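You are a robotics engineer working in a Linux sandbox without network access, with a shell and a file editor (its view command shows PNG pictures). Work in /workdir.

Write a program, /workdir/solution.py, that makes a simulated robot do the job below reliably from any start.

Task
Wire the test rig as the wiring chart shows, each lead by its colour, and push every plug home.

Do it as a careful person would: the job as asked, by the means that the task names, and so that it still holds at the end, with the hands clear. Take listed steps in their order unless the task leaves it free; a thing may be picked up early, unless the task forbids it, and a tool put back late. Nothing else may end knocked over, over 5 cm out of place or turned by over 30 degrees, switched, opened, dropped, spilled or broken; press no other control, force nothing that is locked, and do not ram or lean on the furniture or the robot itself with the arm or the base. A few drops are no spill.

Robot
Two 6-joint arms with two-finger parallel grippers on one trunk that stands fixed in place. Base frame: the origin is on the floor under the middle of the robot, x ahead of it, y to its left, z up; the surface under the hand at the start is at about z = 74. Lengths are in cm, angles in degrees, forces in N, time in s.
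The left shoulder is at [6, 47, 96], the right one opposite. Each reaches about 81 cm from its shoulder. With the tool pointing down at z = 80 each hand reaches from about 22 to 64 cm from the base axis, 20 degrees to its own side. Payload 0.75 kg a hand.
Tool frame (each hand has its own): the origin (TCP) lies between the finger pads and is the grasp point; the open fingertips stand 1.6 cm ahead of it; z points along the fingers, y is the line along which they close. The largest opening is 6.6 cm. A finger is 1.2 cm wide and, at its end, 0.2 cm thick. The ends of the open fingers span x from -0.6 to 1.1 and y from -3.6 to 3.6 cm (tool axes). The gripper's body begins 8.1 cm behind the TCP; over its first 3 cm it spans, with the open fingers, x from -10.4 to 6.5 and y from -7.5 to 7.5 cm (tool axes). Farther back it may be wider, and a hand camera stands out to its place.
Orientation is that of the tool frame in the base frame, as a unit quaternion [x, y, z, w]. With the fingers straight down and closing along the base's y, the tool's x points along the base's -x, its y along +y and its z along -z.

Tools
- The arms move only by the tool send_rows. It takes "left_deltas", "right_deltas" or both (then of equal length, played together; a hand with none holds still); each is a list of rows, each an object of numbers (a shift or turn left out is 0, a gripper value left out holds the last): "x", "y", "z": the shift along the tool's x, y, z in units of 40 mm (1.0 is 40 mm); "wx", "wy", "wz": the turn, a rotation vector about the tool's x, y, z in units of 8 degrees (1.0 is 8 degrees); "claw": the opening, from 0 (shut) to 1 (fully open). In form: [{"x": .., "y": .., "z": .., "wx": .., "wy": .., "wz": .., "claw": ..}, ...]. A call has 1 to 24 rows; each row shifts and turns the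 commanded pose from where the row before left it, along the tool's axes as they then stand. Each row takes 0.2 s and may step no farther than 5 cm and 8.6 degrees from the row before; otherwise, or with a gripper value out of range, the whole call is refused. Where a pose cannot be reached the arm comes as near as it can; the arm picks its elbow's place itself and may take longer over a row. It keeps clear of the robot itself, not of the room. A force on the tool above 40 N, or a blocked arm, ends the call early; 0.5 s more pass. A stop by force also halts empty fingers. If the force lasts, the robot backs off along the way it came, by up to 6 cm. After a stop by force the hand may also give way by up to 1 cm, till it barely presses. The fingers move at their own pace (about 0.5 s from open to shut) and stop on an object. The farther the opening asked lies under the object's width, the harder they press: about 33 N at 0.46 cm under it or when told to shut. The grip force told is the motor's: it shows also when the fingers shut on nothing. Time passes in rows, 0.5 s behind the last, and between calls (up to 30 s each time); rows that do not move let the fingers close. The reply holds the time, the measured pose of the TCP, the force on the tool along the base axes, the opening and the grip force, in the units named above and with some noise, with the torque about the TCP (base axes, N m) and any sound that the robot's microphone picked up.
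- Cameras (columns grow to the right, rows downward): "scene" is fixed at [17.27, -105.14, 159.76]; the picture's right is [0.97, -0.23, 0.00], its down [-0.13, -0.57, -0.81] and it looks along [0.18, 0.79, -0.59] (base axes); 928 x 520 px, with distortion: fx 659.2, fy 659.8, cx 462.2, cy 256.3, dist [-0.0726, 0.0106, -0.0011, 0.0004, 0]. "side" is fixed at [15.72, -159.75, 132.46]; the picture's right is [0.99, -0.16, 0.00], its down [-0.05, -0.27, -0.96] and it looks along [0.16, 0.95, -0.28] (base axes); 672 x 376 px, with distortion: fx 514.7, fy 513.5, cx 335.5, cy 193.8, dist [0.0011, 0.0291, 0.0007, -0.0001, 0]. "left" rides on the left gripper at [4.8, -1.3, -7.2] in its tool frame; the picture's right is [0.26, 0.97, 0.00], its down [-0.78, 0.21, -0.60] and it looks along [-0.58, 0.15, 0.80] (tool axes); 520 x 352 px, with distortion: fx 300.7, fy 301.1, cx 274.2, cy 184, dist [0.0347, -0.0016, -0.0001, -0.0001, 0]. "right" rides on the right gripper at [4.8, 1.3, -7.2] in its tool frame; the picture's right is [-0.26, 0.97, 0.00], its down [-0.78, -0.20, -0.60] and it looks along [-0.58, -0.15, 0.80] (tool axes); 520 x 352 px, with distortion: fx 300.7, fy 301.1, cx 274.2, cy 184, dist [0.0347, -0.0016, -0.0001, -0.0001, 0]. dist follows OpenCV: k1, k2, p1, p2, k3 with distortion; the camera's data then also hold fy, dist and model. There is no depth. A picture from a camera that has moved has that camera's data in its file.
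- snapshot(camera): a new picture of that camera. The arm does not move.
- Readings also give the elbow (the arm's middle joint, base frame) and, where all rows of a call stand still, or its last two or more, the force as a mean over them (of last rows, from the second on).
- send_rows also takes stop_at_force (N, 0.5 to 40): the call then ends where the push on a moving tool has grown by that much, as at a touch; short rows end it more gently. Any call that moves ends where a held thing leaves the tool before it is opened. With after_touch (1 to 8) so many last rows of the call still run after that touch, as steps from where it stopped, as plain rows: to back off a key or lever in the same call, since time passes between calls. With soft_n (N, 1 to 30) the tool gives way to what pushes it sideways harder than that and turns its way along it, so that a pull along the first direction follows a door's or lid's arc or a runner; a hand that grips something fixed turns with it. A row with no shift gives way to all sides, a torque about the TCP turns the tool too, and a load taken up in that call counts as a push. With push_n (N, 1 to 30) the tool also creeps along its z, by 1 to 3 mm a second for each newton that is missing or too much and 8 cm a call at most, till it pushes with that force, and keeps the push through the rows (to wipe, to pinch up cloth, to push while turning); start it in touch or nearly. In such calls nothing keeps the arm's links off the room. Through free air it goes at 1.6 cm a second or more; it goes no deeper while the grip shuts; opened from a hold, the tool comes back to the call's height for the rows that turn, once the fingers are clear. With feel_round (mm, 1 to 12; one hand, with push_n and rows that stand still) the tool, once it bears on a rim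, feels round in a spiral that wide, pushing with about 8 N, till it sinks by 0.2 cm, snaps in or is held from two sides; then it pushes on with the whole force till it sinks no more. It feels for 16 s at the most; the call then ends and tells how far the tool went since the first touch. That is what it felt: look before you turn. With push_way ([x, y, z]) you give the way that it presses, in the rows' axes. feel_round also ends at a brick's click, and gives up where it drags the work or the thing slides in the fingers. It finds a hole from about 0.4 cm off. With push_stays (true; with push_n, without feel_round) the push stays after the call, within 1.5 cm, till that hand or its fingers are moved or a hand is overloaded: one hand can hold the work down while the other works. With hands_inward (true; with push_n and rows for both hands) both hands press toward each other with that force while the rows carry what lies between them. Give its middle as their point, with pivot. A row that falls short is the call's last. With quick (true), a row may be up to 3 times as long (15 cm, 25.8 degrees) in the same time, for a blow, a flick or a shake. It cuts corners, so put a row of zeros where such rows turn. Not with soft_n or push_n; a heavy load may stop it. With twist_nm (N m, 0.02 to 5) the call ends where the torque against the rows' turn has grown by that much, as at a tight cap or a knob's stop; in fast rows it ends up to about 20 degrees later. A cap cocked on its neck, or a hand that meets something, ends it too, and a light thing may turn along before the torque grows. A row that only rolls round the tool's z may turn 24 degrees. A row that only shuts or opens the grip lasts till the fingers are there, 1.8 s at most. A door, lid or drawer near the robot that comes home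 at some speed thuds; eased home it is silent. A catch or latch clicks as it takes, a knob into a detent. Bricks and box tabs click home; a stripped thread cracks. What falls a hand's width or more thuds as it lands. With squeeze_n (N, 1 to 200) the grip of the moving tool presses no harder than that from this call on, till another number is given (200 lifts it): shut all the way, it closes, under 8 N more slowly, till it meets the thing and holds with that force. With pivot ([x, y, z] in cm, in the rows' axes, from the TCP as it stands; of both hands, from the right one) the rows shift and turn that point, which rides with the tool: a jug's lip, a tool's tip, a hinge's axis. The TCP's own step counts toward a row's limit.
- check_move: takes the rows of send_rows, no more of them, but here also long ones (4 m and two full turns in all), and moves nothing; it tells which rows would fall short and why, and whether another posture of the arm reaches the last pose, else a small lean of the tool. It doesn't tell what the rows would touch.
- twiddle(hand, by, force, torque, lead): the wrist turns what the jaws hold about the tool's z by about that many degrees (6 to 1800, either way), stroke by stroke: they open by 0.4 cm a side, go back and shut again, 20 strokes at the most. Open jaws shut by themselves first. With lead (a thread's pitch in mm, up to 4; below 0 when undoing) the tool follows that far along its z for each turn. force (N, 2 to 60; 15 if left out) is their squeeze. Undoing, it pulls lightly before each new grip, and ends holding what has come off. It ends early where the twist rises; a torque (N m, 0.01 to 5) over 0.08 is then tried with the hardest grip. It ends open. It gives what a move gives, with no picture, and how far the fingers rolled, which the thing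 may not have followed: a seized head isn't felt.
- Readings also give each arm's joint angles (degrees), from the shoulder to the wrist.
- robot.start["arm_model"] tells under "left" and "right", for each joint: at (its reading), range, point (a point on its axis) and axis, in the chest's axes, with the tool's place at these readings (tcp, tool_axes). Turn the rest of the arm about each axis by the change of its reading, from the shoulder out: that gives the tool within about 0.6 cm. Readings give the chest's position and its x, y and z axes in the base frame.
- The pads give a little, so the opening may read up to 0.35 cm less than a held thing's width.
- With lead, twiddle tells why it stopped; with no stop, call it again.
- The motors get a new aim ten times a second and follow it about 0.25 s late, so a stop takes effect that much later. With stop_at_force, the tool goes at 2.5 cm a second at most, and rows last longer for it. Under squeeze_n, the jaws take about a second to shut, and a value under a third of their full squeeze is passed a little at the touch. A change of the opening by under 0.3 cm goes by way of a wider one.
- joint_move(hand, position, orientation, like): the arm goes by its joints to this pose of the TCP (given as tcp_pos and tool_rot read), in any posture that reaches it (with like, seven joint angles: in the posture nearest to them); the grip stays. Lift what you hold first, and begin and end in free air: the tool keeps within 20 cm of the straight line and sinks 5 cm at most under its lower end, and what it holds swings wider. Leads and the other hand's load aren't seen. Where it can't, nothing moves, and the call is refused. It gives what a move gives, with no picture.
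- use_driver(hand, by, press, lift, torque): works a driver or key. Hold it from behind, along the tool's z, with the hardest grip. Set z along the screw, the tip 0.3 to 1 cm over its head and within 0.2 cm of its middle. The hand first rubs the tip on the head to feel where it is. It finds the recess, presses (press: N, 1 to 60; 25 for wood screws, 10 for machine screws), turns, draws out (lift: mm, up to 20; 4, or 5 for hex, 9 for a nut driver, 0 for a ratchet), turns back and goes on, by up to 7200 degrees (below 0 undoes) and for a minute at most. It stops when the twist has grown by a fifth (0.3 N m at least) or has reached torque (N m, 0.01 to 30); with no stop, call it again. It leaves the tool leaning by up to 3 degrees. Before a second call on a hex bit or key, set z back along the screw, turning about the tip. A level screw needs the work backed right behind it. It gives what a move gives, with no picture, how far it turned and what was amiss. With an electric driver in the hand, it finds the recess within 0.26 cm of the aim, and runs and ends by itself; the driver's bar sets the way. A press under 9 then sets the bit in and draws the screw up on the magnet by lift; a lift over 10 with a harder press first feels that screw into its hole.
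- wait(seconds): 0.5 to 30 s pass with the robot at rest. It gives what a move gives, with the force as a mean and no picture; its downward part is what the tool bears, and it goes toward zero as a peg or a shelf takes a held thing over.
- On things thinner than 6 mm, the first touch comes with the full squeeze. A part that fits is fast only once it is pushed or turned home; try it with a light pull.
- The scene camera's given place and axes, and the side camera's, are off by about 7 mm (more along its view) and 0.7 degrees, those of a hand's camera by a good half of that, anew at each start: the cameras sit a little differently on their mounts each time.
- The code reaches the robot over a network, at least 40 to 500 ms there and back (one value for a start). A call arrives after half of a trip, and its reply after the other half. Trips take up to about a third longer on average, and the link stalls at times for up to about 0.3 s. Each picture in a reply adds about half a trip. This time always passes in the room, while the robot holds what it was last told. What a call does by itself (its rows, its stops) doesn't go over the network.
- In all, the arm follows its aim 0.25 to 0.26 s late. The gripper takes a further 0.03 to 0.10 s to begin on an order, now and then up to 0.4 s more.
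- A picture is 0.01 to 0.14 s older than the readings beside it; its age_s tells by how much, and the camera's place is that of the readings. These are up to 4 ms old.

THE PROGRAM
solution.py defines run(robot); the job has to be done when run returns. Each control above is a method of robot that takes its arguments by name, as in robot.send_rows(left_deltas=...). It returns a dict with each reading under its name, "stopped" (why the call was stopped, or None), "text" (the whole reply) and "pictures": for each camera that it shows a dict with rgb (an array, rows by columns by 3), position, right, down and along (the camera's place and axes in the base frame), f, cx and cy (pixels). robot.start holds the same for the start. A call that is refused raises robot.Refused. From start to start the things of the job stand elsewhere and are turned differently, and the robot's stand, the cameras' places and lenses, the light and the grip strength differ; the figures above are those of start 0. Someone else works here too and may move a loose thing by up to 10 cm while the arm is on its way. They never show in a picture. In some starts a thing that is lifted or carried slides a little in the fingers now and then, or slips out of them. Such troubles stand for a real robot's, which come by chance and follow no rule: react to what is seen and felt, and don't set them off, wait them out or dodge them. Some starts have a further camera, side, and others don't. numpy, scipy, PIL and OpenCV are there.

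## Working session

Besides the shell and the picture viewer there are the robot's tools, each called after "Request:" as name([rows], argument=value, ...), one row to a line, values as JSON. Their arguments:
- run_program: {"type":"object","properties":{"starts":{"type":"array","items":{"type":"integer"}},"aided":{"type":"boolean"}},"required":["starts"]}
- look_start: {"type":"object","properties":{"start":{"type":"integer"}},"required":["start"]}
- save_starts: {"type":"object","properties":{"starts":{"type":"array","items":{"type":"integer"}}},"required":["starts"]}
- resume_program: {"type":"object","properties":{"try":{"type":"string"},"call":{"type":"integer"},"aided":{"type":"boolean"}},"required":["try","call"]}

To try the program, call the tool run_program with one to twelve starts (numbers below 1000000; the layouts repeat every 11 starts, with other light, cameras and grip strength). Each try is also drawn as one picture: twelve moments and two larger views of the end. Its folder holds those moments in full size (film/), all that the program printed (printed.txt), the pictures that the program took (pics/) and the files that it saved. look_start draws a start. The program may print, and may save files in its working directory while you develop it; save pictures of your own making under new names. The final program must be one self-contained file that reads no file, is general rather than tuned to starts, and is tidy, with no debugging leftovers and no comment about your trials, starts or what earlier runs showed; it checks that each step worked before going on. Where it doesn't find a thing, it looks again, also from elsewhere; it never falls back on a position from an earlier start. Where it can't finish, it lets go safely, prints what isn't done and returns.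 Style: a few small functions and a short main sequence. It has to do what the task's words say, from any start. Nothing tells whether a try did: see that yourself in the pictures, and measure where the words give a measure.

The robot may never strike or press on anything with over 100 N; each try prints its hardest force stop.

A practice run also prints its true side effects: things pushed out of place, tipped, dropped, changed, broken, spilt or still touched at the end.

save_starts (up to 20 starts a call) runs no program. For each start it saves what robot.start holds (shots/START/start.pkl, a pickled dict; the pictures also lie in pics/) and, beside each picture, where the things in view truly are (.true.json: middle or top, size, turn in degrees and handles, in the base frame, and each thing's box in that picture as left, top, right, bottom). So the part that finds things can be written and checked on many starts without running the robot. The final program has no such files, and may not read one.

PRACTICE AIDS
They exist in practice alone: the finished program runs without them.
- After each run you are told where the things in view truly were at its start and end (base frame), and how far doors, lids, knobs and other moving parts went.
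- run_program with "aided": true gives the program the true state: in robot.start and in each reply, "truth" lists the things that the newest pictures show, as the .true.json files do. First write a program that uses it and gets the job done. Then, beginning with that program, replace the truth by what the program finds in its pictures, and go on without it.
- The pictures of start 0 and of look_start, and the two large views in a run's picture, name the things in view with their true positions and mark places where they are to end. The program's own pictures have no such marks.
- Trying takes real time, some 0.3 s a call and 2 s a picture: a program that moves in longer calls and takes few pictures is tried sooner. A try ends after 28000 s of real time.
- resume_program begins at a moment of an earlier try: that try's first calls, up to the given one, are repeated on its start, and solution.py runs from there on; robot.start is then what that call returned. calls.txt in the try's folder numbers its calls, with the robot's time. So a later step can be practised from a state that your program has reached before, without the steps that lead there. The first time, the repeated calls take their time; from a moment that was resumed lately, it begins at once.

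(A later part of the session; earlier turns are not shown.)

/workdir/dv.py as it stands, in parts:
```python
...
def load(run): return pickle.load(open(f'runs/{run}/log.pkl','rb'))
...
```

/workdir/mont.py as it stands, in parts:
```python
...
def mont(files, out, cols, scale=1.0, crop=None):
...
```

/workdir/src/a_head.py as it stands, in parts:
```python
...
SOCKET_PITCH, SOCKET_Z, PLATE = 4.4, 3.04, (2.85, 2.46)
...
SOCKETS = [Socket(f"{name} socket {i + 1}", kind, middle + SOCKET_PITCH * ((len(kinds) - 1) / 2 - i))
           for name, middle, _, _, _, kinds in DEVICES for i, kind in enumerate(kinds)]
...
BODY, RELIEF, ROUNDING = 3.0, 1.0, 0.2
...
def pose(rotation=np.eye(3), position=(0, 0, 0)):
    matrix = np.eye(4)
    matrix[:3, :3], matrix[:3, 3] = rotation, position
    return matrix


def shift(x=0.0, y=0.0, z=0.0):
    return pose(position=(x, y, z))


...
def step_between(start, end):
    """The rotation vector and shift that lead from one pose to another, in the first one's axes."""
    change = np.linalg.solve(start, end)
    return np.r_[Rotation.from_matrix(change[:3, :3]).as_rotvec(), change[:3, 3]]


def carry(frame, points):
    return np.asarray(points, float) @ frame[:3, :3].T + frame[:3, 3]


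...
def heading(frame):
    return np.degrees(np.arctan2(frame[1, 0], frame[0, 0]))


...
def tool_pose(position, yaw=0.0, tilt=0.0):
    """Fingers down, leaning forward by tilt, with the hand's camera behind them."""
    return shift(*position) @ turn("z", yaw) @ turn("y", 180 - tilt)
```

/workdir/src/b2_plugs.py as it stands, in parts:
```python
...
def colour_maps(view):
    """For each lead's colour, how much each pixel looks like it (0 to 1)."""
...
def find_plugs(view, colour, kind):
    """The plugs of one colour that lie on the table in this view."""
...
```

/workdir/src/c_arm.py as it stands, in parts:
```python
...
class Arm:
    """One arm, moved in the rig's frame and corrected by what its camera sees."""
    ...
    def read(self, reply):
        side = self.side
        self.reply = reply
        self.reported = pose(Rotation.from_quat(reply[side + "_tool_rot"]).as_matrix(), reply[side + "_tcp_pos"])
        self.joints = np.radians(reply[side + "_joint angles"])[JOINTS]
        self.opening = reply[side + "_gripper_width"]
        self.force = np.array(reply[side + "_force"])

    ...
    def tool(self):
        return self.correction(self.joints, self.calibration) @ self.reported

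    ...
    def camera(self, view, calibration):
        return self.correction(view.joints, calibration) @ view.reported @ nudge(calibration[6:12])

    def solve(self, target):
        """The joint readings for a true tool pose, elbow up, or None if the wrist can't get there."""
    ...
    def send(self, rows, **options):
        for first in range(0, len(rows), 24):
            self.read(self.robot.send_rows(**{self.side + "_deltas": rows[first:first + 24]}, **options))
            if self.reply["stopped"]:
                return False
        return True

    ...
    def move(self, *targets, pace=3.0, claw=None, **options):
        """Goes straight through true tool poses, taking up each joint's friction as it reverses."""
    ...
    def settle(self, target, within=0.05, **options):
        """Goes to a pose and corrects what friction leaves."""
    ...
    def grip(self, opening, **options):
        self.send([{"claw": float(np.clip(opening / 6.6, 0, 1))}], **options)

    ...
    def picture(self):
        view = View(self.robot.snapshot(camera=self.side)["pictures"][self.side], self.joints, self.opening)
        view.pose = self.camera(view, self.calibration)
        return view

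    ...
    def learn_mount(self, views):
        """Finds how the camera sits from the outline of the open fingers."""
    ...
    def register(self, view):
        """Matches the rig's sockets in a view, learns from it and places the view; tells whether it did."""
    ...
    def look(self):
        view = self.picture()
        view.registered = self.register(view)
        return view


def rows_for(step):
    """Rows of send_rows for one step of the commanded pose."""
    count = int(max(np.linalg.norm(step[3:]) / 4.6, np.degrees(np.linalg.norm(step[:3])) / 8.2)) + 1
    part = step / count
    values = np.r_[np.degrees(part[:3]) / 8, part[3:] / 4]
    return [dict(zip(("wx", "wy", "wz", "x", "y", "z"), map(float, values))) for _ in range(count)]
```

```bash
cd /workdir && cat src/b2_plugs.py src/c_arm.py
```

```text
# ---------------------------------------------------------------- the plugs

Plug = namedtuple("Plug", "colour kind pose quality view")


def table_points(view, height=0.0):
    """Where each pixel's ray meets a level plane, roughly; rays that miss it give far points."""
    rows, columns = np.indices(view.clear.shape)
    lens = view.picture
    rays = np.dstack([(columns - lens["cx"]) / lens["f"], (rows - lens["cy"]) / lens["f"], np.ones(rows.shape)])
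    rays = rays @ view.pose[:3, :3].T
    return view.pose[:3, 3] + rays * (height - view.pose[2, 3]) / np.minimum(rays[..., 2:], -1e-3)


def colour_maps(view):
    """For each lead's colour, how much each pixel looks like it (0 to 1)."""
    floor = table_points(view)
    rgb, grey = view.rgb, view.rgb.mean(2)
    plain = (floor[..., 0] < -0.5) & (floor[..., 0] > -32) & (view.clear > 0)
    plain &= (np.ptp(rgb, axis=2) < 0.3 * grey) & (grey > 60)
    table = np.median(rgb[plain], axis=0) if plain.sum() > 500 else np.full(3, 150.0)
    balanced = (rgb / table).astype(np.float32)
    hue = cv2.cvtColor(balanced, cv2.COLOR_RGB2HSV)[..., 0]
    vivid = np.ptp(balanced, axis=2) / (balanced.max(2) + 0.15)
    maps = {}
    for colour, centre in HUES.items():
        off = abs((hue - centre + 180) % 360 - 180)
        width = 13 if centre < 90 else 26
        maps[colour] = np.clip(vivid / 0.5, 0, 1) * np.clip((width - off) / 5 + 0.5, 0, 1)
    small = cv2.resize(np.where(plain, grey, table.mean()).astype(np.uint8), None, fx=0.25, fy=0.25)
    around = cv2.resize(cv2.medianBlur(small, 25), grey.shape[::-1]).astype(np.float32)
    bright = np.clip((grey - around) / np.minimum(0.3 * around, 0.8 * (256 - around)), 0, 1)
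    maps["white"] = bright * np.clip((0.25 - vivid) / 0.08, 0, 1)
    return {colour: values.astype(np.float32) for colour, values in maps.items()}


def body_corners(kind, inset=0.0):
    make = MAKES[kind]
    half = np.array([BODY, make.width, make.height]) / 2 - inset
    return half * (np.indices((2, 2, 2)).reshape(3, 8).T * 2 - 1)


def plug_outline(frame, kind):
    """The silhouette of a plug's rounded body and its strain relief, for a pose in the camera's axes."""
    eye = np.linalg.inv(frame)[:3, 3]
    corners = body_corners(kind, ROUNDING)
    in_camera = carry(frame, corners)
    flat = (in_camera[:, :2] / in_camera[:, 2:]).astype(np.float32)
    hull = corners[cv2.convexHull(flat * 100, returnPoints=False)[:, 0]]
    rows = []
    for start, end in zip(hull, np.roll(hull, -1, 0)):
        out = unit(np.cross(end - start, start - eye))
        out *= np.sign(out @ start)
        count = int(np.linalg.norm(end - start) / 0.2) + 1
        rows += [(point + ROUNDING * out, end - start, out) for point in np.linspace(start, end, count)]
    rows = [row for row in rows if not behind_relief(row[0], eye)]
    out = unit(np.cross((1, 0, 0), eye))
    for back in np.linspace(0.45, 0.9, 3) * RELIEF:
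        centre = np.array([-BODY / 2 - back, 0, 0])
        on_body = (abs(centre + (centre - eye) * back / max(centre[0] - eye[0], 1e-3)) < corners.max(0) + 0.3).all()
        if eye[0] < -BODY and not on_body:
            rows += [(centre + way * out * (0.41 - 0.12 * back), (1, 0, 0), way * out) for way in (1, -1)]
    return Outline(*np.array(rows, float).transpose(1, 0, 2), -np.ones((len(rows), 1)), np.ones(len(rows)))


def behind_relief(point, eye):
    tail = np.c_[-BODY / 2 - np.linspace(0.2, 2.0, 8), np.zeros((8, 2))]
    return np.linalg.norm(np.cross(tail - eye, unit(point - eye)), axis=1).min() < 0.5


def plug_probes(kind):
    """Points that show a lying plug's colour (on its body, on its tail) and points around it that don't."""
    make = MAKES[kind]
    side, top = make.width / 2, make.height / 2
    body = [(x, y, top) for x in np.linspace(-1.25, 1.25, 6) for y in np.linspace(-1, 1, 3) * (side - 0.25)]
    tail = [(-BODY / 2 - back, 0, 0.1) for back in (0.4, 0.7, 1.0, 1.3)]
    around = [(x, y, 0) for x in np.linspace(-1.5, 1.5, 5) for y in (-side - 0.8, side + 0.8)]
    around += [(x, y, top) for x in (2.0, 2.5) for y in (-0.4, 0, 0.4)]
    return np.array(body), np.array(tail), np.array(around)


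def guess_plug(view, likeness, kind, spot):
    """The lying pose near a spot that best explains a colour map, and how well it does."""
    offsets = np.linspace(-1.2, 1.2, 9)
    yaw, x, y = (grid.ravel() for grid in np.meshgrid(np.arange(0, 360, 10), offsets + spot[0], offsets + spot[1]))
    turns = Rotation.from_euler("z", yaw[:, None], degrees=True).as_matrix()
    places = np.c_[x, y, np.full(len(x), MAKES[kind].height / 2)]
    body, tail, around = (sample(likeness, view.project(probes @ turns.transpose(0, 2, 1) + places[:, None])).mean(1)
                          for probes in plug_probes(kind))
    score = body + 0.35 * tail - around
    return pose(turns[score.argmax()], places[score.argmax()]), score.max()


def fit_plug(view, likeness, kind, guess, covariance, reach):
    """Refines a plug's pose in the camera's axes."""
    return fit_outline(view, 100 * likeness, guess, lambda frame: plug_outline(frame, kind), covariance,
                       (reach, reach * 0.6, 3, 2))


def find_plugs(view, colour, kind):
    """The plugs of one colour that lie on the table in this view."""
    likeness = view.maps[colour]
    cell = 0.125
    x, y = np.meshgrid(np.arange(-40, 1, cell), np.arange(-56, 60, cell), indexing="ij")
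    grid = np.dstack([x, y, np.full(x.shape, 0.9)])
    pixels = view.project(grid)
    near = np.linalg.norm(grid - view.pose[:3, 3], axis=2) < 45
    mask = near & (x < 0.3) & (sample(likeness * view.clear, pixels, cv2.BORDER_CONSTANT) > 0.5)
    mask = cv2.morphologyEx(mask.astype(np.uint8), cv2.MORPH_CLOSE, np.ones((3, 3), np.uint8))
    thick = cv2.distanceTransform(mask, cv2.DIST_L2, 5) * cell > 0.42
    _, _, stats, middles = cv2.connectedComponentsWithStats(thick.astype(np.uint8))
    plugs = []
    for index in np.argsort(-stats[1:, 4])[:6] + 1:
        column, row = middles[index].round().astype(int)
        guess, score = guess_plug(view, likeness, kind, grid[row, column])
        if score < 0.55 or guess[0, 3] > -1.2:
            continue
        distance = np.linalg.norm(guess[:3, 3] - view.pose[:3, 3])
        fit = fit_plug(view, likeness, kind, np.linalg.solve(view.pose, guess),
                       spread((2, 2, 10), (0.5, 0.5, 0.05)), max(4, 130 / distance))
        found = view.pose @ fit.pose
        whole = view.sees(view.project(carry(found, body_corners(kind)))).mean()
        quality = fit.share * whole * min(score, 1)
        if quality > 0.3 and all(np.linalg.norm(found[:3, 3] - other.pose[:3, 3]) > 1.1 for other in plugs):
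            plugs.append(Plug(colour, kind, found, quality, view))
    return plugs


# ---------------------------------------------------------------- the arms

JOINTS = [0, 1, 3, 4, 5, 6]
FRICTION_PLAY = np.radians([0.12, 0.62, 0.38, 0.3, 0.32, 0.25])
# What a hand has to learn: its joints' offsets, its camera's mount and where the rig stands.
CALIBRATION_SPREAD = np.r_[np.radians([1.2, 0.8, 0.6, 4.0, 1.8, 2.5]), np.radians([0.35] * 3), [0.35] * 3,
                           np.radians([0.15, 0.15, 2.0]), 4.0, 4.0, 0.25]
VIEW_SLACK = spread(0.08, 0.03)


class Arm:
    """One arm, moved in the rig's frame and corrected by what its camera sees."""

    def __init__(self, robot, side):
        self.robot, self.side = robot, side
        self.sign = 1 if side == "left" else -1
        model = robot.start["arm_model"][side]
        chest = pose(np.array(robot.start["chest axes"]).T, robot.start["chest position"])
        self.pivots = carry(chest, model["point"])[JOINTS]
        self.axes = unit(np.array(model["axis"])[JOINTS]) @ chest[:3, :3].T
        self.rest = np.radians(model["at"])[JOINTS]
        self.limits = np.radians(model["range"])[JOINTS]
        self.rest_pose = chest @ pose(Rotation.from_matrix(np.array(model["tool_axes"]).T).as_matrix(), model["tcp"])
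        self.play = np.zeros(6)
        self.read(robot.start)
        camera = View(robot.start["pictures"][side], self.joints, self.opening).reported
        self.mount = np.linalg.solve(self.reported, camera)
        self.forget()

    def forget(self):
        self.calibration = np.zeros(18)
        self.covariance = np.diag(CALIBRATION_SPREAD ** 2)
        self.rig_guess = shift(54, 4, TABLE_Z)

    def read(self, reply):
        side = self.side
        self.reply = reply
        self.reported = pose(Rotation.from_quat(reply[side + "_tool_rot"]).as_matrix(), reply[side + "_tcp_pos"])
        self.joints = np.radians(reply[side + "_joint angles"])[JOINTS]
        self.opening = reply[side + "_gripper_width"]
        self.force = np.array(reply[side + "_force"])

    # Kinematics

    def chain(self, joints):
        """The tool's pose in the base frame, and how each joint turns and shifts it along its own axes."""
        frame, pivots, axes = np.eye(4), [], []
        for pivot, axis, angle in zip(self.pivots, self.axes, joints - self.rest):
            pivots.append(carry(frame, pivot))
            axes.append(frame[:3, :3] @ axis)
            rotation = cv2.Rodrigues(axis * angle)[0]
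            frame = frame @ pose(rotation, pivot - rotation @ pivot)
        tool, axes = frame @ self.rest_pose, np.array(axes)
        return tool, np.c_[axes @ tool[:3, :3], np.cross(axes, tool[:3, 3] - pivots) @ tool[:3, :3]].T

    def correction(self, joints, calibration):
        """Takes a pose as reported at these joint readings to the true one in the rig's frame."""
        rig = self.rig_guess @ nudge(calibration[12:])
        return np.linalg.solve(rig, self.chain(joints + calibration[:6])[0]) @ np.linalg.inv(self.chain(joints)[0])

    @property
    def tool(self):
        return self.correction(self.joints, self.calibration) @ self.reported

    def tool_in_camera(self, calibration=None):
        calibration = self.calibration if calibration is None else calibration
        return np.linalg.inv(self.mount @ nudge(calibration[6:12]))

    def camera(self, view, calibration):
        return self.correction(view.joints, calibration) @ view.reported @ nudge(calibration[6:12])

    def solve(self, target):
        """The joint readings for a true tool pose, elbow up, or None if the wrist can't get there."""
        goal = self.rig_guess @ nudge(self.calibration[12:]) @ target
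        wrist = carry(goal, np.linalg.solve(self.rest_pose, np.r_[self.pivots[4], 1])[:3])
        shoulder, elbow, rest_wrist = self.pivots[[1, 2, 4]]
        upper, fore = np.linalg.norm(elbow - shoulder), np.linalg.norm(rest_wrist - elbow)

        def posture(point):
            dx, dy, dz = point - shoulder
            length = np.sqrt(dx * dx + dy * dy + dz * dz)
            lift = np.arccos(np.clip((upper ** 2 + length ** 2 - fore ** 2) / (2 * upper * length), -1, 1))
            bend = np.arccos(np.clip((upper ** 2 + fore ** 2 - length ** 2) / (2 * upper * fore), -1, 1))
            return np.array([-self.sign * np.arctan2(dy, dx), -np.arcsin(dz / length) - lift, bend * -1])

        if np.linalg.norm(wrist - shoulder) > upper + fore - 0.3:
            return None
        joints = np.r_[self.rest[:3] + posture(wrist) - posture(rest_wrist), 0, 0, 0]
        basis = self.rest_pose[:3, :3]
        straight = self.chain(joints)[0][:3, :3]
        roll, pitch = self.chain(joints)[1][:3, 3], self.chain(joints)[1][:3, 4]
        frame = np.c_[pitch, np.cross(roll, pitch), roll]
        angles = Rotation.from_matrix(frame.T @ straight.T @ goal[:3, :3] @ frame).as_euler("ZXZ")
        joints[3:] = angles * (1, 1, np.sign(self.chain(joints)[1][:3, 5] @ roll))
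        for _ in range(3):
            tool, slope = self.chain(joints)
            joints += np.linalg.solve(slope.T @ slope + 1e-4 * np.eye(6), slope.T @ step_between(tool, goal))
        return joints - self.calibration[:6]

    def margin(self, target):
        """How far a pose stays from the joints' ends, a stretched elbow and a straight wrist, in degrees."""
        joints = self.solve(target)
        if joints is None:
            return -90.0
        room = np.minimum(joints - self.limits[:, 0], self.limits[:, 1] - joints).min()
        return min(np.degrees(room), np.degrees(joints[2]) - 25, np.degrees(joints[4]) - 10)

    # Motion

    def send(self, rows, **options):
        for first in range(0, len(rows), 24):
            self.read(self.robot.send_rows(**{self.side + "_deltas": rows[first:first + 24]}, **options))
            if self.reply["stopped"]:
                return False
        return True

    def joint_steps(self, start, end, joints):
        slope = self.chain(joints)[1]
        return np.linalg.solve(slope.T @ slope + 0.003 * np.eye(6), slope.T @ step_between(start, end))

    def played(self, frame, joints, play):
        return frame @ nudge(self.chain(joints)[1] @ play)

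    def move(self, *targets, pace=3.0, claw=None, **options):
        """Goes straight through true tool poses, taking up each joint's friction as it reverses."""
        path, start = [], self.tool
        for target in targets:
            step = step_between(start, target)
            count = int(max(np.linalg.norm(step[3:]) / pace, np.degrees(np.linalg.norm(step[:3])) / 6.5)) + 1
            path += [start @ nudge(step * (i + 1) / count) for i in range(count)]
            start = target
        here, joints, play = self.tool, self.joints, self.play
        commands = [self.played(here, joints, play)]
        for point in path:
            change = self.joint_steps(here, point, joints)
            wanted = np.where(abs(change) > np.radians(0.02), np.sign(change) * FRICTION_PLAY, play)
            if len(commands) == 1 and (wanted != play).any():
                commands.append(self.played(here, joints, wanted))
            solved = self.solve(point)
            here, play, joints = point, wanted, joints if solved is None else solved
            commands.append(self.played(here, joints, play))
        rows = [row for pair in zip(commands, commands[1:]) for row in rows_for(step_between(*pair))]
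        if claw is not None:
            rows[0]["claw"] = claw
        self.play = play
        return self.send(rows, **options)

    def settle(self, target, within=0.05, **options):
        """Goes to a pose and corrects what friction leaves."""
        for _ in range(6):
            if not self.move(target, **options):
                return False
            error = step_between(self.tool, target)
            if np.linalg.norm(error[3:]) < within and np.linalg.norm(error[:3]) < 0.2 * within:
                break
        return True

    def grip(self, opening, **options):
        self.send([{"claw": float(np.clip(opening / 6.6, 0, 1))}], **options)

    # Looking

    def picture(self):
        view = View(self.robot.snapshot(camera=self.side)["pictures"][self.side], self.joints, self.opening)
        view.pose = self.camera(view, self.calibration)
        return view

    def learn(self, predict, measured, information):
        """Updates the calibration from a measured pose that predict() derives from it."""
        start = estimate = self.calibration
        for _ in range(3):
            slope = derivative(lambda trial: step_between(measured, predict(trial)), estimate)
            error = step_between(measured, predict(estimate)) + slope @ (start - estimate)
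            doubt = slope @ self.covariance @ slope.T + np.linalg.inv(information + 1e-4 * np.eye(6))
            gain = self.covariance @ slope.T @ np.linalg.inv(doubt)
            estimate = start - gain @ error
        self.calibration, self.covariance = estimate, self.covariance - gain @ slope @ self.covariance

    def learn_mount(self, views):
        """Finds how the camera sits from the outline of the open fingers."""
        view = View(views[0].picture, views[0].joints, views[0].opening)
        backdrop = np.percentile([other.rgb.mean(2) for other in views], 75, axis=0)
        image = (100 * np.log(backdrop + 60)).astype(np.float32)
        outline = finger_outline(view.opening)
        fit = fit_outline(view, image, self.tool_in_camera(), lambda _: outline, spread(0.35, 0.5),
                          (30, 24, 16, 10, 6, 3, 3))
        if fit.share > 0.6:
            self.learn(self.tool_in_camera, fit.pose, fit.information)
        return fit.share > 0.6

    def register(self, view):
        """Matches the rig's sockets in a view, learns from it and places the view; tells whether it did."""
        hide_fingers(view, self.tool_in_camera())

        def predict(calibration):
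            return np.linalg.inv(self.camera(view, calibration))

        guess = predict(self.calibration)
        view.pose = np.linalg.inv(guess)
        slope = derivative(lambda trial: step_between(guess, predict(trial)), self.calibration)
        lever = derivative(lambda step: step_between(guess, nudge(step) @ guess), np.zeros(6))
        slack = lever @ VIEW_SLACK @ lever.T
        covariance = slope @ self.covariance @ slope.T + slack
        seen = RIG.points[view.sees(view.project(RIG.points))]
        if len(seen) < 30:
            return False
        wander = derivative(lambda step: view.pixels(guess @ nudge(step), seen), np.zeros(6))
        doubt = np.sqrt(np.median(np.einsum("nij,jk,nik->n", wander, covariance, wander)))
        guesses = [guess] if doubt < 3 else rig_guesses(view, guess, covariance, int(min(3 * doubt, 200)))
        fits = [fit_outline(view, view.rgb, start, lambda _: RIG, covariance, (7, 4, 3, 2)) for start in guesses]
        fit = max(fits, key=lambda each: each.agreeing)
        self.last = (doubt, fit.agreeing, fit.share)
        if fit.agreeing < 30 or fit.share < 0.5:
            return False
        self.learn(predict, fit.pose, np.linalg.inv(np.linalg.inv(fit.information + 1e-4 * np.eye(6)) + slack))
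        view.pose = self.camera(view, self.calibration)
        return True

    def look(self):
        view = self.picture()
        view.registered = self.register(view)
        return view


def rows_for(step):
    """Rows of send_rows for one step of the commanded pose."""
    count = int(max(np.linalg.norm(step[3:]) / 4.6, np.degrees(np.linalg.norm(step[:3])) / 8.2)) + 1
    part = step / count
    values = np.r_[np.degrees(part[:3]) / 8, part[3:] / 4]
    return [dict(zip(("wx", "wy", "wz", "x", "y", "z"), map(float, values))) for _ in range(count)]
```

```bash
cd /workdir && cat base.py e3.py t_reg.py t_plug.py mont.py dv.py; ls runs v | head -80
```

```text
import numpy as np, cv2, pickle, time
from scipy.spatial.transform import Rotation as Rot
np.set_printoptions(precision=2, suppress=True, linewidth=200)
def toolR(yaw, tilt, roll=0):
    R0=np.array([[-1,0,0],[0,1,0],[0,0,-1.]])
    return Rot.from_euler('z',yaw,degrees=True).as_matrix()@Rot.from_euler('x',roll,degrees=True).as_matrix()@Rot.from_euler('y',-tilt,degrees=True).as_matrix()@R0
class Arm:
    def __init__(s,robot,side):
        s.robot,s.side=robot,side
        s.take(robot.start); s.cp,s.cR=s.p.copy(),s.R.copy()
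    def take(s,r):
        s.r=r; s.p=np.array(r[s.side+'_tcp_pos']); s.R=Rot.from_quat(r[s.side+'_tool_rot']).as_matrix()
        s.f=np.array(r[s.side+'_force']); s.w=r[s.side+'_gripper_width']; s.q=np.array(r[s.side+'_joint angles'])
    def rows(s,p,R,step=3.,astep=7.,claw=None,n=1):
        rv=Rot.from_matrix(s.cR.T@R).as_rotvec(degrees=True); d=np.array(p)-s.cp
        n=int(max(n,np.ceil(np.linalg.norm(d)/step),np.ceil(np.linalg.norm(rv)/astep)))
        out=[]
        for i in range(n):
            Ri=s.cR@Rot.from_rotvec(rv*i/n,degrees=True).as_matrix()
            t=Ri.T@d/n/4; w=rv/n/8
            row=dict(x=t[0],y=t[1],z=t[2],wx=w[0],wy=w[1],wz=w[2])
            row={k:float(v) for k,v in row.items()}
            if claw is not None: row['claw']=claw
            out.append(row)
        s.cp,s.cR=np.array(p,float),R
        return out
    def send(s,rows,**kw):
        for i in range(0,len(rows),24):
            r=s.robot.send_rows(**{s.side+'_deltas':rows[i:i+24]},**kw); s.take(r)
        return r
    def go(s,p,R,step=3.,claw=None,n=1,still=0,**kw):
        return s.send(s.rows(p,R,step=step,claw=claw,n=n)+[{'x':0.}]*still,**kw)
    def rep(s,tag=''):
        print(tag,s.side,'t',s.r['time_s'],'cmd',s.cp,'p',s.p,'err',s.p-s.cp,'rerr',Rot.from_matrix(s.R@s.cR.T).as_rotvec(degrees=True),'f',s.f,'w',s.w,'q',s.q,s.r['stopped'])
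LOG=[]
def keep(tag,r):
    LOG.append((tag,r)); pickle.dump(LOG,open('log.pkl','wb'))
def run(robot):
    L,R=Arm(robot,'left'),Arm(robot,'right')
    rs=np.random.RandomState(1)
    def snap(A,tag):
        r=dict(A.r); r['pictures']=robot.snapshot(camera=A.side)['pictures']; r['cmd']=(A.cp,A.cR); LOG.append(((A.side,tag),r))
    LOG.append((('start',0),robot.start))
    R.go([30,-35,100],toolR(0,0))
    L.go([30,35,100],toolR(0,0))
    for A,(y0,y1) in ((L,(42,0)),(R,(-30,6))):
        A.go([26,y0+(6 if A is L else -16),88],toolR(90 if A is L else -90,0)@np.eye(3))
        for c in (1,.6,.35,.2,0):
            A.send([dict(claw=c)]*3); snap(A,'fingers')
        A.go([32,y0,92],toolR(0,10),claw=1)
        for k,y in enumerate(np.r_[np.linspace(y0,y1,9),np.linspace(y1,y0,9)]):
            x=rs.uniform(34,44); z=rs.uniform(80,88)
            A.go([x,y,z],toolR(rs.uniform(-20,20),rs.uniform(15,35)),still=1); snap(A,'rig')
        A.go([30,35 if A is L else -35,100],toolR(0,0))
    keep(('end',0),{})
import sys,time
exec(''.join(open(f'src/{f}.py').read() for f in ('a_head','b_view','c_arm')))
from dv import load,mont
class Fake: pass
def replay(s,side,verbose=False):
    L=load(f'004_start{s}'); rb=Fake(); rb.start=L[0][1]; A=Arm(rb,side)
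    rs=[r for t,r in L if t==(side,'rig')]; rs=rs[4:]+rs[:4]
    vs=[]
    for r in rs: A.read(r); vs.append(View(r['pictures'][side],A.joints,A.opening))
    ok=A.learn_mount(vs[:4]); out=[]
    for r,v in zip(rs,vs):
        A.read(r); t=time.time(); g=A.register(v); out.append((int(g),round(A.last[0],1).item(),A.last[1],round(A.last[2],2).item()))
        if verbose: print(np.degrees(A.solve(A.tool)-A.joints).round(2))
    print(s,side,ok,out[:9],sum(o[0] for o in out)); print('   ',np.degrees(A.calibration[:9]),A.calibration[9:12],np.degrees(A.calibration[12:15]),A.calibration[15:]+[54,4,0])
    return A,vs
if __name__=='__main__':
  for s in (0,1,2,7,9):
    for side in ('left','right'): A,vs=replay(s,side)
  L=load('004_start0'); rb=Fake(); rb.start=L[0][1]
  for side in ('left','right'):
    A=Arm(rb,side)
    for t,r in L[1:-1:7]:
        if t[0]==side: A.read(r); print(np.degrees(A.solve(A.tool)-A.joints))
  A,_=replay(0,'left'); ims=[]
  for t,r in L[1:-1]:
    if t==('left','fingers'):
        A.read(r); v=View(r['pictures']['left'],A.joints,A.opening); hide_fingers(v,A.tool_in_camera()); im=v.picture['rgb'][...,::-1].copy(); im[...,2][v.clear==0]+=60; ims.append(im)
  mont(ims[:4],'v/a.png',4,.8)
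import sys,time,json
exec(''.join(open(f'src/{f}.py').read() for f in ('a_head','b_view','b2_plugs','c_arm')))
from dv import load,mont
np.set_printoptions(precision=2,suppress=True,linewidth=200)
KIND=dict(red='dc',orange='dc',yellow='jack',green='net',blue='net',purple='usb',white='usb')
class Fake: pass
def drawplug(im,v,pl,sc=1):
    fr=np.linalg.solve(v.pose,pl.pose)
    for u in v.pixels(fr,plug_outline(fr,pl.kind).points): cv2.circle(im,tuple(((u+.5)*sc*16-8).round().astype(int)),12,(0,0,0) if pl.colour=='green' else (0,255,0),-1,cv2.LINE_AA,4)
    cv2.line(im,*[tuple((u*sc).round().astype(int)) for u in v.pixels(fr,[(0,0,0),(3,0,0)])],(255,0,255),1)
if __name__=='__main__':
  ims=[]
  for s in (0,1,2,7,9):
    L=load(f'004_start{s}'); rb=Fake(); rb.start=L[0][1]; found={}
    for side in ('left','right'):
        A=Arm(rb,side); rs=[r for t,r in L if t==(side,'rig')]; rs=rs[4:]+rs[:4]; vs=[]
        for r in rs: A.read(r); vs.append(View(r['pictures'][side],A.joints,A.opening))
        A.learn_mount(vs[:4]); good=[A.register(v) for v in vs]
        for k,(v,g) in enumerate(zip(vs,good)):
            if not g: print('unreg',s,side,np.degrees(v.joints),v.picture['age_s']); continue
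            v.pose=A.camera(v,A.calibration); v.maps=colour_maps(v); im=cv2.resize(v.picture['rgb'][...,::-1],None,fx=1.2,fy=1.2); n=0
            for c in COLOURS:
                for pl in find_plugs(v,c,KIND[c]):
                    found.setdefault(c,[]).append(np.r_[pl.pose[:3,3],heading(pl.pose),pl.quality]); drawplug(im,v,pl,1.2); n+=1
            if n>=3 and k%3==0: ims.append(im[::-1,::-1])
    for c,a in found.items():
        a=np.array(a); cl=[]
        for p in a[np.argsort(-a[:,4])]:
            for q in cl:
                if np.linalg.norm(q[0][:2]-p[:2])<1.5: q.append(p); break
            else: cl.append([p])
        print(s,c,' | '.join(f'{len(q)} {np.median(q,0)[[0,1,3,4]]} sd {np.std(q,0)[[0,1,3]]}' for q in cl))
  mont(ims[:9],'v/a.png',3)
import sys, cv2, numpy as np
def mont(files, out, cols, scale=1.0, crop=None):
    ims=[]
    for f in files:
        im=cv2.imread(f) if isinstance(f,str) else f
        if crop: im=im[crop[1]:crop[3],crop[0]:crop[2]]
        im=cv2.resize(im,None,fx=scale,fy=scale,interpolation=cv2.INTER_CUBIC if scale>1 else cv2.INTER_AREA)
        ims.append(im)
    h=max(i.shape[0] for i in ims); w=max(i.shape[1] for i in ims)
    rows=(len(ims)+cols-1)//cols
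    o=np.zeros((rows*h,cols*w,3),np.uint8)
    for k,i in enumerate(ims):
        o[k//cols*h:k//cols*h+i.shape[0],k%cols*w:k%cols*w+i.shape[1]]=i
    cv2.imwrite(out,o)
import numpy as np, cv2, pickle, json
from mont import mont
from scipy.spatial.transform import Rotation as Rot
np.set_printoptions(precision=2, suppress=True, linewidth=200)
def load(run): return pickle.load(open(f'runs/{run}/log.pkl','rb'))
def proj(pic,P):
    Rc=np.array([pic['right'],pic['down'],pic['along']]); X=(np.asarray(P)-pic['position'])@Rc.T
    x,y=X[...,0]/X[...,2],X[...,1]/X[...,2]; k1,k2,p1,p2,k3=pic['dist']; r=x*x+y*y; g=1+k1*r+k2*r*r
    return np.stack([pic['f']*(x*g+2*p1*x*y+p2*(r+2*x*x))+pic['cx'],pic['fy']*(y*g+p1*(r+2*y*y)+2*p2*x*y)+pic['cy']],-1)
def warp(pic,P):
    u=proj(pic,P).astype(np.float32); return cv2.remap(pic['rgb'][...,::-1].copy(),u[...,0],u[...,1],cv2.INTER_CUBIC)
runs:
002_start0
003_start0
003_start1
003_start10
003_start2
003_start3
003_start4
003_start5
003_start6
003_start7
003_start8
003_start9
004_start0
004_start1
004_start2
004_start7
004_start9

v:
a.png
b.png
c.png
```

View /workdir/start0/pics/000_scene.png

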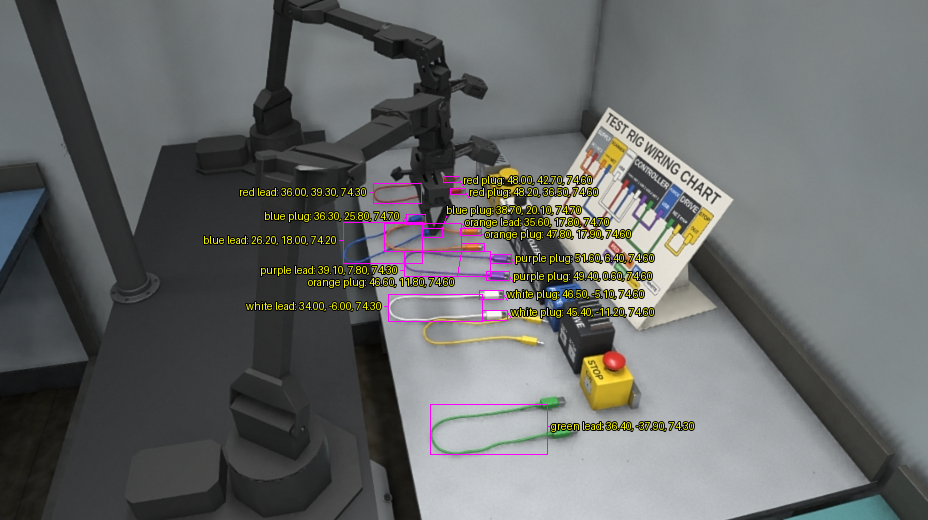

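```bash
cd /workdir && ls runs/004_start0 runs/004_start0/pics | head -40; head -20 runs/004_start0/calls.txt; du -sh runs; df -h . | tail -1; cat shots/0/pics/*scene.true.json | head -60
```

```text
runs/004_start0:
calls.txt
film
film.png
log.pkl
pics
printed.txt
solution.py

runs/004_start0/pics:
000_left.json
000_left.png
000_right.json
000_right.png
000_scene.json
000_scene.png
000_side.json
000_side.png
006_left.json
006_left.png
008_left.json
008_left.png
010_left.json
010_left.png
013_left.json
013_left.png
015_left.json
015_left.png
019_left.json
019_left.png
021_left.json
021_left.png
023_left.json
023_left.png
026_left.json
026_left.png
028_left.json
028_left.png
030_left.json
030_left.png
1 2.4 s send_rows
2 4.5 s send_rows
3 7.7 s send_rows
4 9.0 s send_rows
5 9.1 s snapshot
6 10.6 s send_rows
7 10.7 s snapshot
8 12.2 s send_rows
9 12.4 s snapshot
10 13.9 s send_rows
11 14.0 s snapshot
12 15.5 s send_rows
13 15.7 s snapshot
14 19.0 s send_rows
15 20.6 s send_rows
16 20.8 s snapshot
17 22.3 s send_rows
18 22.4 s snapshot
19 23.9 s send_rows
20 24.1 s snapshot
424M	runs
/dev/vda        252G  2.1G   80G   3% /
{"time_s": 0.0, "things": [{"name": "red lead", "centre": [36.0, 39.3, 74.3], "corners": [[28.7, 42.0, 74.2], [28.9, 36.4, 74.2], [45.9, 36.4, 74.6], [45.8, 42.6, 74.6]], "top_z": 74.6, "box": [373, 183, 421, 203]}, {"name": "red plug", "centre": [48.0, 42.7, 74.6], "size": [1.3, 1.3, 4.8], "yaw": -89.0, "tilt": 90, "foot_top_z": [74.0, 75.3], "box": [443, 176, 459, 182]}, {"name": "red plug", "centre": [48.2, 36.5, 74.6], "size": [1.3, 1.3, 4.8], "yaw": -89.0, "tilt": 90, "foot_top_z": [74.0, 75.3], "box": [450, 188, 465, 194]}, {"name": "orange lead", "centre": [35.6, 17.8, 74.7], "corners": [[28.5, 16.1, 74.6], [44.4, 12.2, 74.6], [45.6, 18.3, 74.6],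 [30.1, 22.8, 74.5]], "top_z": 75.7, "box": [384, 223, 461, 251]}, {"name": "orange plug", "centre": [47.8, 17.9, 74.6], "size": [1.3, 1.3, 4.8], "yaw": -101.0, "tilt": 90, "foot_top_z": [74.0, 75.3], "box": [460, 228, 481, 235]}, {"name": "orange plug", "centre": [46.6, 11.8, 74.6], "size": [1.3, 1.3, 4.8], "yaw": -101.0, "tilt": 90, "foot_top_z": [74.0, 75.3], "box": [461, 243, 484, 251]}, {"name": "blue lead", "centre": [26.2, 18.0, 74.2], "corners": [[18.9, 17.6, 73.9], [20.7, 12.5, 74.0], [36.5, 19.1, 74.7], [34.1, 24.8, 74.7]], "top_z": 74.7, "box": [343, 222, 422, 263]}, {"name": "blue plug", "centre": [36.3, 25.8, 74.7], "size": [1.6, 1.4, 5.2], "yaw": -67.0, "tilt": 90, "foot_top_z": [74.0, 75.4], "box": [406, 214, 425, 224]}, {"name": "blue plug", "centre": [38.7, 20.1, 74.7], "size": [1.6, 1.4, 5.2], "yaw": -67.0, "tilt": 90, "foot_top_z": [74.0, 75.4], "box": [421, 228, 442, 237]}, {"name": "white lead", "centre": [34.0, -6.0, 74.3], "corners": [[26.3, -7.0, 74.2], [43.2, -10.8, 74.6], [44.3, -4.7, 74.6], [27.1, -2.2, 74.2]], "top_z": 74.6, "box": [388, 294, 482, 321]}, {"name": "white plug", "centre": [46.5, -5.1, 74.6], "size": [1.8, 1.2, 4.8], "yaw": -100.0, "tilt": 90, "foot_top_z": [74.0, 75.2], "box": [479, 290, 503, 299]}, {"name": "white plug", "centre": [45.4, -11.2, 74.6], "size": [1.8, 1.2, 4.8], "yaw": -100.0, "tilt": 90, "foot_top_z": [74.0, 75.2], "box": [482, 310, 507, 320]}, {"name": "purple lead", "centre": [39.1, 7.8, 74.3], "corners": [[31.4, 7.8, 74.2], [47.3, 1.4, 74.6], [49.5, 7.2, 74.6], [32.9, 13.0, 74.2]], "top_z": 74.6, "box": [404, 251, 490, 276]}, {"name": "purple plug", "centre": [51.6, 6.4, 74.6], "size": [1.8, 1.2, 4.8], "yaw": -111.0, "tilt": 90, "foot_top_z": [74.0, 75.2], "box": [490, 254, 511, 263]}, {"name": "purple plug",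 "centre": [49.4, 0.6, 74.6], "size": [1.8, 1.2, 4.8], "yaw": -111.0, "tilt": 90, "foot_top_z": [74.0, 75.2], "box": [486, 271, 509, 280]}, {"name": "green lead", "centre": [36.4, -37.9, 74.3], "corners": [[28.9, -40.1, 74.2], [46.3, -41.2, 74.7], [46.4, -35.0, 74.7], [29.0, -35.2, 74.2]], "top_z": 74.7, "box": [430, 404, 547, 454]}]}
```

```bash
cd /workdir && cat > devrec.py <<'EOF'

# ---- dev recorder
import pickle as _pickle, traceback as _tb
np.set_printoptions(precision=2, suppress=True, linewidth=200)
def _strip(r):
    r = dict(r)
    if r.get("pictures"):
        r["pictures"] = {k: {a: b for a, b in p.items() if a != "rgb"} for k, p in r["pictures"].items()}
    return r
class _Rec:
    def __init__(s, robot):
        s._r = robot; s.start = robot.start; s.Refused = robot.Refused; s.log = [("start", {}, _strip(robot.start))]
    def __getattr__(s, name):
        f = getattr(s._r, name)
        def call(**kw):
            try: r = f(**kw)
            except s.Refused as e:
                s.log.append((name, kw, {"refused": str(e)})); raise
            s.log.append((name, kw, _strip(r))); return r
        return call
_run = run
import builtins as _b
def run(robot):
    global REC
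    REC = rec = _Rec(robot)
    try: _run(rec)
    except Exception: print(_tb.format_exc())
    finally: _pickle.dump(rec.log, open("log.pkl", "wb"))
EOF
cat > build.py <<'EOF'
import sys
mods=['src/a_head.py','src/b_view.py','src/b2_plugs.py','src/c_arm.py']+sys.argv[1:]
open('solution.py','w').write(''.join(open(m).read() for m in mods))
EOF
cat > rl.py <<'EOF'
import pickle, cv2, numpy as np, glob
from mont import mont
np.set_printoptions(precision=2, suppress=True, linewidth=200)
def rload(run):
    log=pickle.load(open(f'runs/{run}/log.pkl','rb')); n=0; out=[]
    for i,(name,kw,r) in enumerate(log):
        if 'refused' not in r:
            for k,p in (r.get('pictures') or {}).items():
                p['file']=f'runs/{run}/pics/{i:03d}_{k}.png'; im=cv2.imread(p['file'])
                if im is None: print('missing',p['file']); continue
                p['rgb']=im[...,::-1].copy()
        out.append((name,kw,r))
    return out
EOF
cat > x1.py <<'EOF'

KIND=dict(red='dc',orange='dc',yellow='jack',green='net',blue='net',purple='usb',white='usb')
def rep(A,tag,target=None):
    T=A.tool
    e='' if target is None else step_between(target,T)
    if target is not None: e=(np.degrees(e[:3]), T[:3,3]-target[:3,3])
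    print(len(REC.log)-1,tag,'t',A.reply['time_s'],'p',T[:3,3],'err',*e,'f',A.force,'w',A.opening,'g',A.reply[A.side+'_grip_force'],A.reply['stopped'])
def calibrate(A,ys):
    views=[]
    for k,y in enumerate(ys):
        A.move(tool_pose((-16+3*(k%2),y,12-3*(k%2)),(-10,10)[k//2%2],(20,32)[k%2]),pace=4.5); views.append(A.picture())
    print('mount',A.learn_mount(views),[A.register(v) for v in views])
    for v in views: v.pose=A.camera(v,A.calibration); v.maps=colour_maps(v)
    return views
def run(robot):
    L,R=Arm(robot,'left'),Arm(robot,'right')
    R.move(tool_pose((-24,-38,24)),pace=4.5)
    A=L
    views=calibrate(A,[15,22,30,37])
    plugs=[p for v in views for p in find_plugs(v,'red','dc')]
    for p in plugs: print(p.pose[:3,3],heading(p.pose),p.quality)
    p=max(plugs,key=lambda p:p.pose[1,3]*(p.quality>.5))
    tilt=22
    def grasp(P,up=0): return shift(z=up)@tool_pose(carry(P,(-.5,0,0))*[1,1,0]+[0,0,1.65*np.cos(np.radians(tilt))+.8*np.sin(np.radians(tilt))+.15],heading(P),tilt)
    A.settle(grasp(p.pose,3)); rep(A,'hover',grasp(p.pose,3))
    v=A.look(); v.maps=colour_maps(v); print(v.registered,A.last)
    ps=find_plugs(v,'red','dc'); p=min(ps,key=lambda q:np.linalg.norm(q.pose[:3,3]-p.pose[:3,3])); print(p.pose[:3,3],heading(p.pose),p.quality)
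    A.grip(2.3)
    G=grasp(p.pose)
    A.move(grasp(p.pose,.8)); rep(A,'above',grasp(p.pose,.8))
    for k in range(3): A.move(G,pace=1); rep(A,'down',G)
    A.picture()
    A.grip(0); rep(A,'grip',G); A.picture()
    hold=np.linalg.solve(A.tool,p.pose); print(hold)
    A.move(grasp(p.pose,5)); rep(A,'lift',grasp(p.pose,5)); A.picture()
    s=SOCKETS[1]
    def at(gap,up=0): return shift(-gap-BODY/2,s.y,SOCKET_Z+up)@np.linalg.inv(hold)
    A.move(at(3,3)); rep(A,'pre',at(3,3)); A.look(); print(A.last)
    for k in range(3): A.move(at(1.5),pace=1); rep(A,'front',at(1.5))
    A.look(); print(A.last)
    for k in range(2): A.move(at(1.2),pace=1); rep(A,'front',at(1.2))
    A.look(); print(A.last)
    for gap in (.9,.6,.3,0,-.3,-.6):
        A.send(rows_for(np.r_[0,0,0,A.tool[:3,:3].T@[.3,0,0]])); rep(A,'push %.1f'%gap,at(0)); print('   ',A.reply['text'][-200:].replace('\n','|')); A.picture()
    robot.snapshot(camera='scene')
    A.grip(2.3); rep(A,'open',at(0)); A.picture()
    A.move(at(1,5)); A.look(); robot.snapshot(camera='scene')
EOF
python build.py x1.py devrec.py
```

```text
(no output)
```

Request:
run_program(starts=[0])

```text
start 0: the program ran to its end; ended at 44 s after 53 calls; force stops 0; side effects: none; picture: runs/005_start0/film.png
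truly, at the start (base frame, cm): red lead middle [36.0, 39.3, 74.3]; red plug middle [48.0, 42.7, 74.6], turned -89.0 degrees; red plug middle [48.2, 36.5, 74.6], turned -89.0 degrees; orange lead middle [35.6, 17.8, 74.7]; orange plug middle [47.8, 17.9, 74.6], turned -101.0 degrees; orange plug middle [46.6, 11.8, 74.6], turned -101.0 degrees; blue lead middle [26.2, 18.0, 74.2]; blue plug middle [36.3, 25.8, 74.7], turned -67.0 degrees; blue plug middle [38.7, 20.1, 74.7], turned -67.0 degrees; white lead middle [34.0, -6.0, 74.3]; white plug middle [46.5, -5.1, 74.6], turned -100.0 degrees; white plug middle [45.4, -11.2, 74.6], turned -100.0 degrees; purple lead middle [39.1, 7.8, 74.3]; purple plug middle [51.6, 6.4, 74.6], turned -111.0 degrees; purple plug middle [49.4, 0.6, 74.6], turned -111.0 degrees; green lead middle [36.4, -37.9, 74.3]
truly, at the end (base frame, cm): red lead middle [38.6, 37.9, 74.3]; red plug middle [52.3, 37.1, 74.6], turned -102.0 degrees; red plug middle [48.3, 36.3, 74.6], turned -78.0 degrees; orange lead middle [35.6, 17.8, 74.7]; orange plug middle [47.8, 17.9, 74.6], turned -101.0 degrees; orange plug middle [46.6, 11.8, 74.6], turned -101.0 degrees; blue lead middle [26.2, 18.0, 74.2]; blue plug middle [36.3, 25.8, 74.7], turned -67.0 degrees; blue plug middle [38.7, 20.1, 74.7], turned -67.0 degrees; white lead middle [34.0, -6.0, 74.3]; white plug middle [46.5, -5.1, 74.6], turned -100.0 degrees; white plug middle [45.4, -11.2, 74.6], turned -100.0 degrees; purple lead middle [39.1, 7.8, 74.3]; purple plug middle [51.6, 6.4, 74.6], turned -111.0 degrees; purple plug middle [49.4, 0.6, 74.6], turned -111.0 degrees; green lead middle [36.4, -37.9, 74.3]
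 -0.11] f [ 6.   0.1 -4.7] w 1.21 g 32.6 None
(np.float64(1.813353267829361), 24, np.float64(0.5333333333333333))
33 front t 33.1 p [-2.94 35.72  4.66] err [-0.05  0.25 -0.04] [-0.06 -0.05  0.08] f [-6.5  0.8  2.2] w 1.21 g 32.2 None
34 front t 34.1 p [-2.86 35.74  4.58] err [0.4  0.09 0.59] [ 0.03 -0.03  0.01] f [ 0.6 -0.1  2.9] w 1.21 g 32.9 None
(np.float64(1.866413029519398), 28, np.float64(0.5384615384615384))
36 push 0.9 t 35.2 p [-2.95 35.78  4.31] err [0.29 0.46 0.62] [-1.26  0.01 -0.27] f [-7.3  1.4  2.9] w 1.21 g 32.9 None
    ]|right_elbow: [4.68, -48.03, 126.58]|left joints allow a turn about the tool's z of: [190.0, -160.0]|chest position: [0.02, 0.0, 95.99]|chest axes: [[1.0, 0.0, 0.0], [0.0, 1.0, 0.0], [0.0, 0.0, 1.0]]
38 push 0.6 t 36.3 p [-2.79 35.76  4.24] err [0.41 0.69 0.69] [-1.1  -0.01 -0.34] f [-8.9  0.8  3.3] w 1.21 g 33.0 None
    _elbow: [4.68, -48.03, 126.58]|left joints allow a turn about the tool's z of: [190.0, -160.0]|chest position: [0.01, 0.0, 95.99]|chest axes: [[1.0, 0.0, 0.0001], [0.0, 1.0, 0.0], [-0.0001, 0.0, 1.0]]
40 push 0.3 t 37.3 p [-2.78 35.72  4.09] err [0.25 1.15 0.71] [-1.09 -0.05 -0.49] f [-15.    2.3   5.5] w 1.2 g 32.5 None
    t_elbow: [4.29, -47.59, 126.73]|left joints allow a turn about the tool's z of: [190.0, -160.0]|chest position: [0.0, 0.0, 95.99]|chest axes: [[1.0, 0.0, 0.0002], [0.0, 1.0, 0.0], [-0.0002, 0.0, 1.0]]
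42 push 0.0 t 38.4 p [-2.77 35.69  3.85] err [0.19 1.73 0.69] [-1.08 -0.08 -0.72] f [-16.1   0.7   4.6] w 1.2 g 32.4 None
    t_elbow: [4.29, -47.59, 126.73]|left joints allow a turn about the tool's z of: [190.0, -160.0]|chest position: [0.0, 0.0, 95.99]|chest axes: [[1.0, 0.0, 0.0002], [0.0, 1.0, 0.0], [-0.0002, 0.0, 1.0]]
44 push -0.3 t 39.4 p [-2.74 35.66  3.73] err [0.05 2.2  0.71] [-1.05 -0.1  -0.85] f [-21.2   1.9   6.4] w 1.2 g 33.7 None
    elbow: [4.29, -47.59, 126.73]|left joints allow a turn about the tool's z of: [190.0, -160.0]|chest position: [-0.01, 0.0, 95.99]|chest axes: [[1.0, 0.0, 0.0003], [0.0, 1.0, 0.0], [-0.0003, 0.0, 1.0]]
46 push -0.6 t 40.5 p [-2.7  35.63  3.56] err [-0.08  2.67  0.83] [-1.01 -0.13 -1.01] f [-25.2   2.4   6.4] w 1.2 g 33.2 None
    elbow: [4.29, -47.59, 126.73]|left joints allow a turn about the tool's z of: [190.0, -160.0]|chest position: [-0.02, 0.0, 95.99]|chest axes: [[1.0, 0.0, 0.0005], [0.0, 1.0, 0.0], [-0.0005, 0.0, 1.0]]
49 open t 41.9 p [-1.56 35.9   4.17] err [-0.04  0.77  0.61] [ 0.13  0.14 -0.4 ] f [-5.   1.   2.3] w 2.28 g 0.1 None
```

```bash
cd /workdir && head -30 runs/005_start0/printed.txt; ls runs/005_start0/pics/*.png | tr '\n' ' '; python -c "
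from mont import mont; import glob,cv2
fs=sorted(glob.glob('runs/005_start0/pics/0*_left.png'))[5:]
mont([cv2.imread(f)[::-1,::-1].copy() for f in fs[:9]],'v/a.png',3)"
```

```text
mount True [True, True, True, True]
[-7.24 34.71  0.64] 4.140413537270325 0.9545454545454546
[-7.18 34.89  0.64] 4.161614439761561 0.9318181818181818
[-7.44 41.06  0.64] 2.2797102193256014 0.9772727272727273
[-7.29 34.9   0.64] 1.8396271190603208 0.9787234042553191
[-7.48 41.15  0.63] 2.4741032805368173 0.9111111111111111
[-7.41 34.95  0.64] 0.3641023277261908 0.9090909090909091
15 hover t 17.1 p [-8.04 41.04  4.94] err [0.33 0.16 0.28] [-0.06 -0.09 -0.04] f [-5.8 -0.3  1.1] w 6.61 g 0.1 None
True (np.float64(2.688251007718398), 43, np.float64(0.8775510204081632))
[-7.45 41.13  0.63] 1.8815568015656368 0.8333333333333334
18 above t 20.3 p [-7.72 41.05  2.88] err [ 0.14 -0.52 -0.01] [ 0.23 -0.06  0.1 ] f [ 1.2 -0.5  2.7] w 2.28 g 0.1 None
19 down t 21.2 p [-7.9  41.16  1.91] err [-0.05 -0.12  0.03] [ 0.05  0.05 -0.07] f [ 0.9 -0.2  2.2] w 2.28 g 0.0 None
20 down t 22.2 p [-8.1  41.12  1.87] err [0.02 0.41 0.15] [-0.14  0.01 -0.11] f [ 4.9 -0.7 -6.5] w 2.28 g 0.1 None
21 down t 23.4 p [-7.74 41.11  2.1 ] err [-0.4  -0.32 -0.16] [ 0.21 -0.    0.12] f [-0.3  1.5 -4. ] w 2.28 g 0.2 None
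23 grip t 24.6 p [-7.63 41.07  2.16] err [-0.3  -0.55 -0.41] [ 0.33 -0.04  0.18] f [0.8 1.3 0. ] w 1.21 g 32.6 None
[[-0.92 -0.02 -0.39  0.43]
 [-0.01  1.   -0.04  0.05]
 [ 0.39 -0.03 -0.92  1.49]
 [ 0.    0.    0.    1.  ]]
25 lift t 26.1 p [-8.47 41.16  6.68] err [0.08 0.65 0.48] [-0.52  0.05 -0.3 ] f [ 4.8 -0.5 -4.3] w 1.21 g 32.8 None
27 pre t 27.7 p [-4.69 36.17  7.86] err [-0.82 -0.11  0.01] [-0.    0.4   0.28] f [-6.3  1.3  0.7] w 1.21 g 33.0 None
(np.float64(1.7615310360848662), 44, np.float64(0.5116279069767442))
29 front t 29.6 p [-3.09 35.48  4.75] err [ 0.34  0.05 -0.1 ] [ 0.1  -0.29  0.17] f [-6.2  1.4  2.1] w 1.21 g 33.4 None
30 front t 30.7 p [-3.03 35.8   4.6 ] err [-0.05 -0.38 -0.25] [0.16 0.03 0.02] f [ 1.2 -0.2  2.9] w 1.21 g 33.3 None
31 front t 31.7 p [-3.32 35.78  4.46] err [-0.13  0.11 -0.  ] [-0.14  0.01 -0.11] f [ 6.   0.1 -4.7] w 1.21 g 32.6 None
(np.float64(1.813353267829361), 24, np.float64(0.5333333333333333))
33 front t 33.1 p [-2.94 35.72  4.66] err [-0.05  0.25 -0.04] [-0.06 -0.05  0.08] f [-6.5  0.8  2.2] w 1.21 g 32.2 None
34 front t 34.1 p [-2.86 35.74  4.58] err [0.4  0.09 0.59] [ 0.03 -0.03  0.01] f [ 0.6 -0.1  2.9] w 1.21 g 32.9 None
(np.float64(1.866413029519398), 28, np.float64(0.5384615384615384))
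36 push 0.9 t 35.2 p [-2.95 35.78  4.31] err [0.29 0.46 0.62] [-1.26  0.01 -0.27] f [-7.3  1.4  2.9] w 1.21 g 32.9 None
runs/005_start0/pics/000_left.png runs/005_start0/pics/000_right.png runs/005_start0/pics/000_scene.png runs/005_start0/pics/000_side.png runs/005_start0/pics/003_left.png runs/005_start0/pics/006_left.png runs/005_start0/pics/008_left.png runs/005_start0/pics/010_left.png runs/005_start0/pics/019_left.png runs/005_start0/pics/026_left.png runs/005_start0/pics/028_left.png runs/005_start0/pics/030_left.png runs/005_start0/pics/033_left.png runs/005_start0/pics/037_left.png runs/005_start0/pics/041_left.png runs/005_start0/pics/043_left.png runs/005_start0/pics/045_left.png runs/005_start0/pics/047_left.png runs/005_start0/pics/050_left.png runs/005_start0/pics/052_left.png runs/005_start0/pics/054_left.png runs/005_start0/pics/055_scene.png runs/005_start0/pics/057_left.png runs/005_start0/pics/059_left.png runs/005_start0/pics/060_scene.png 
```

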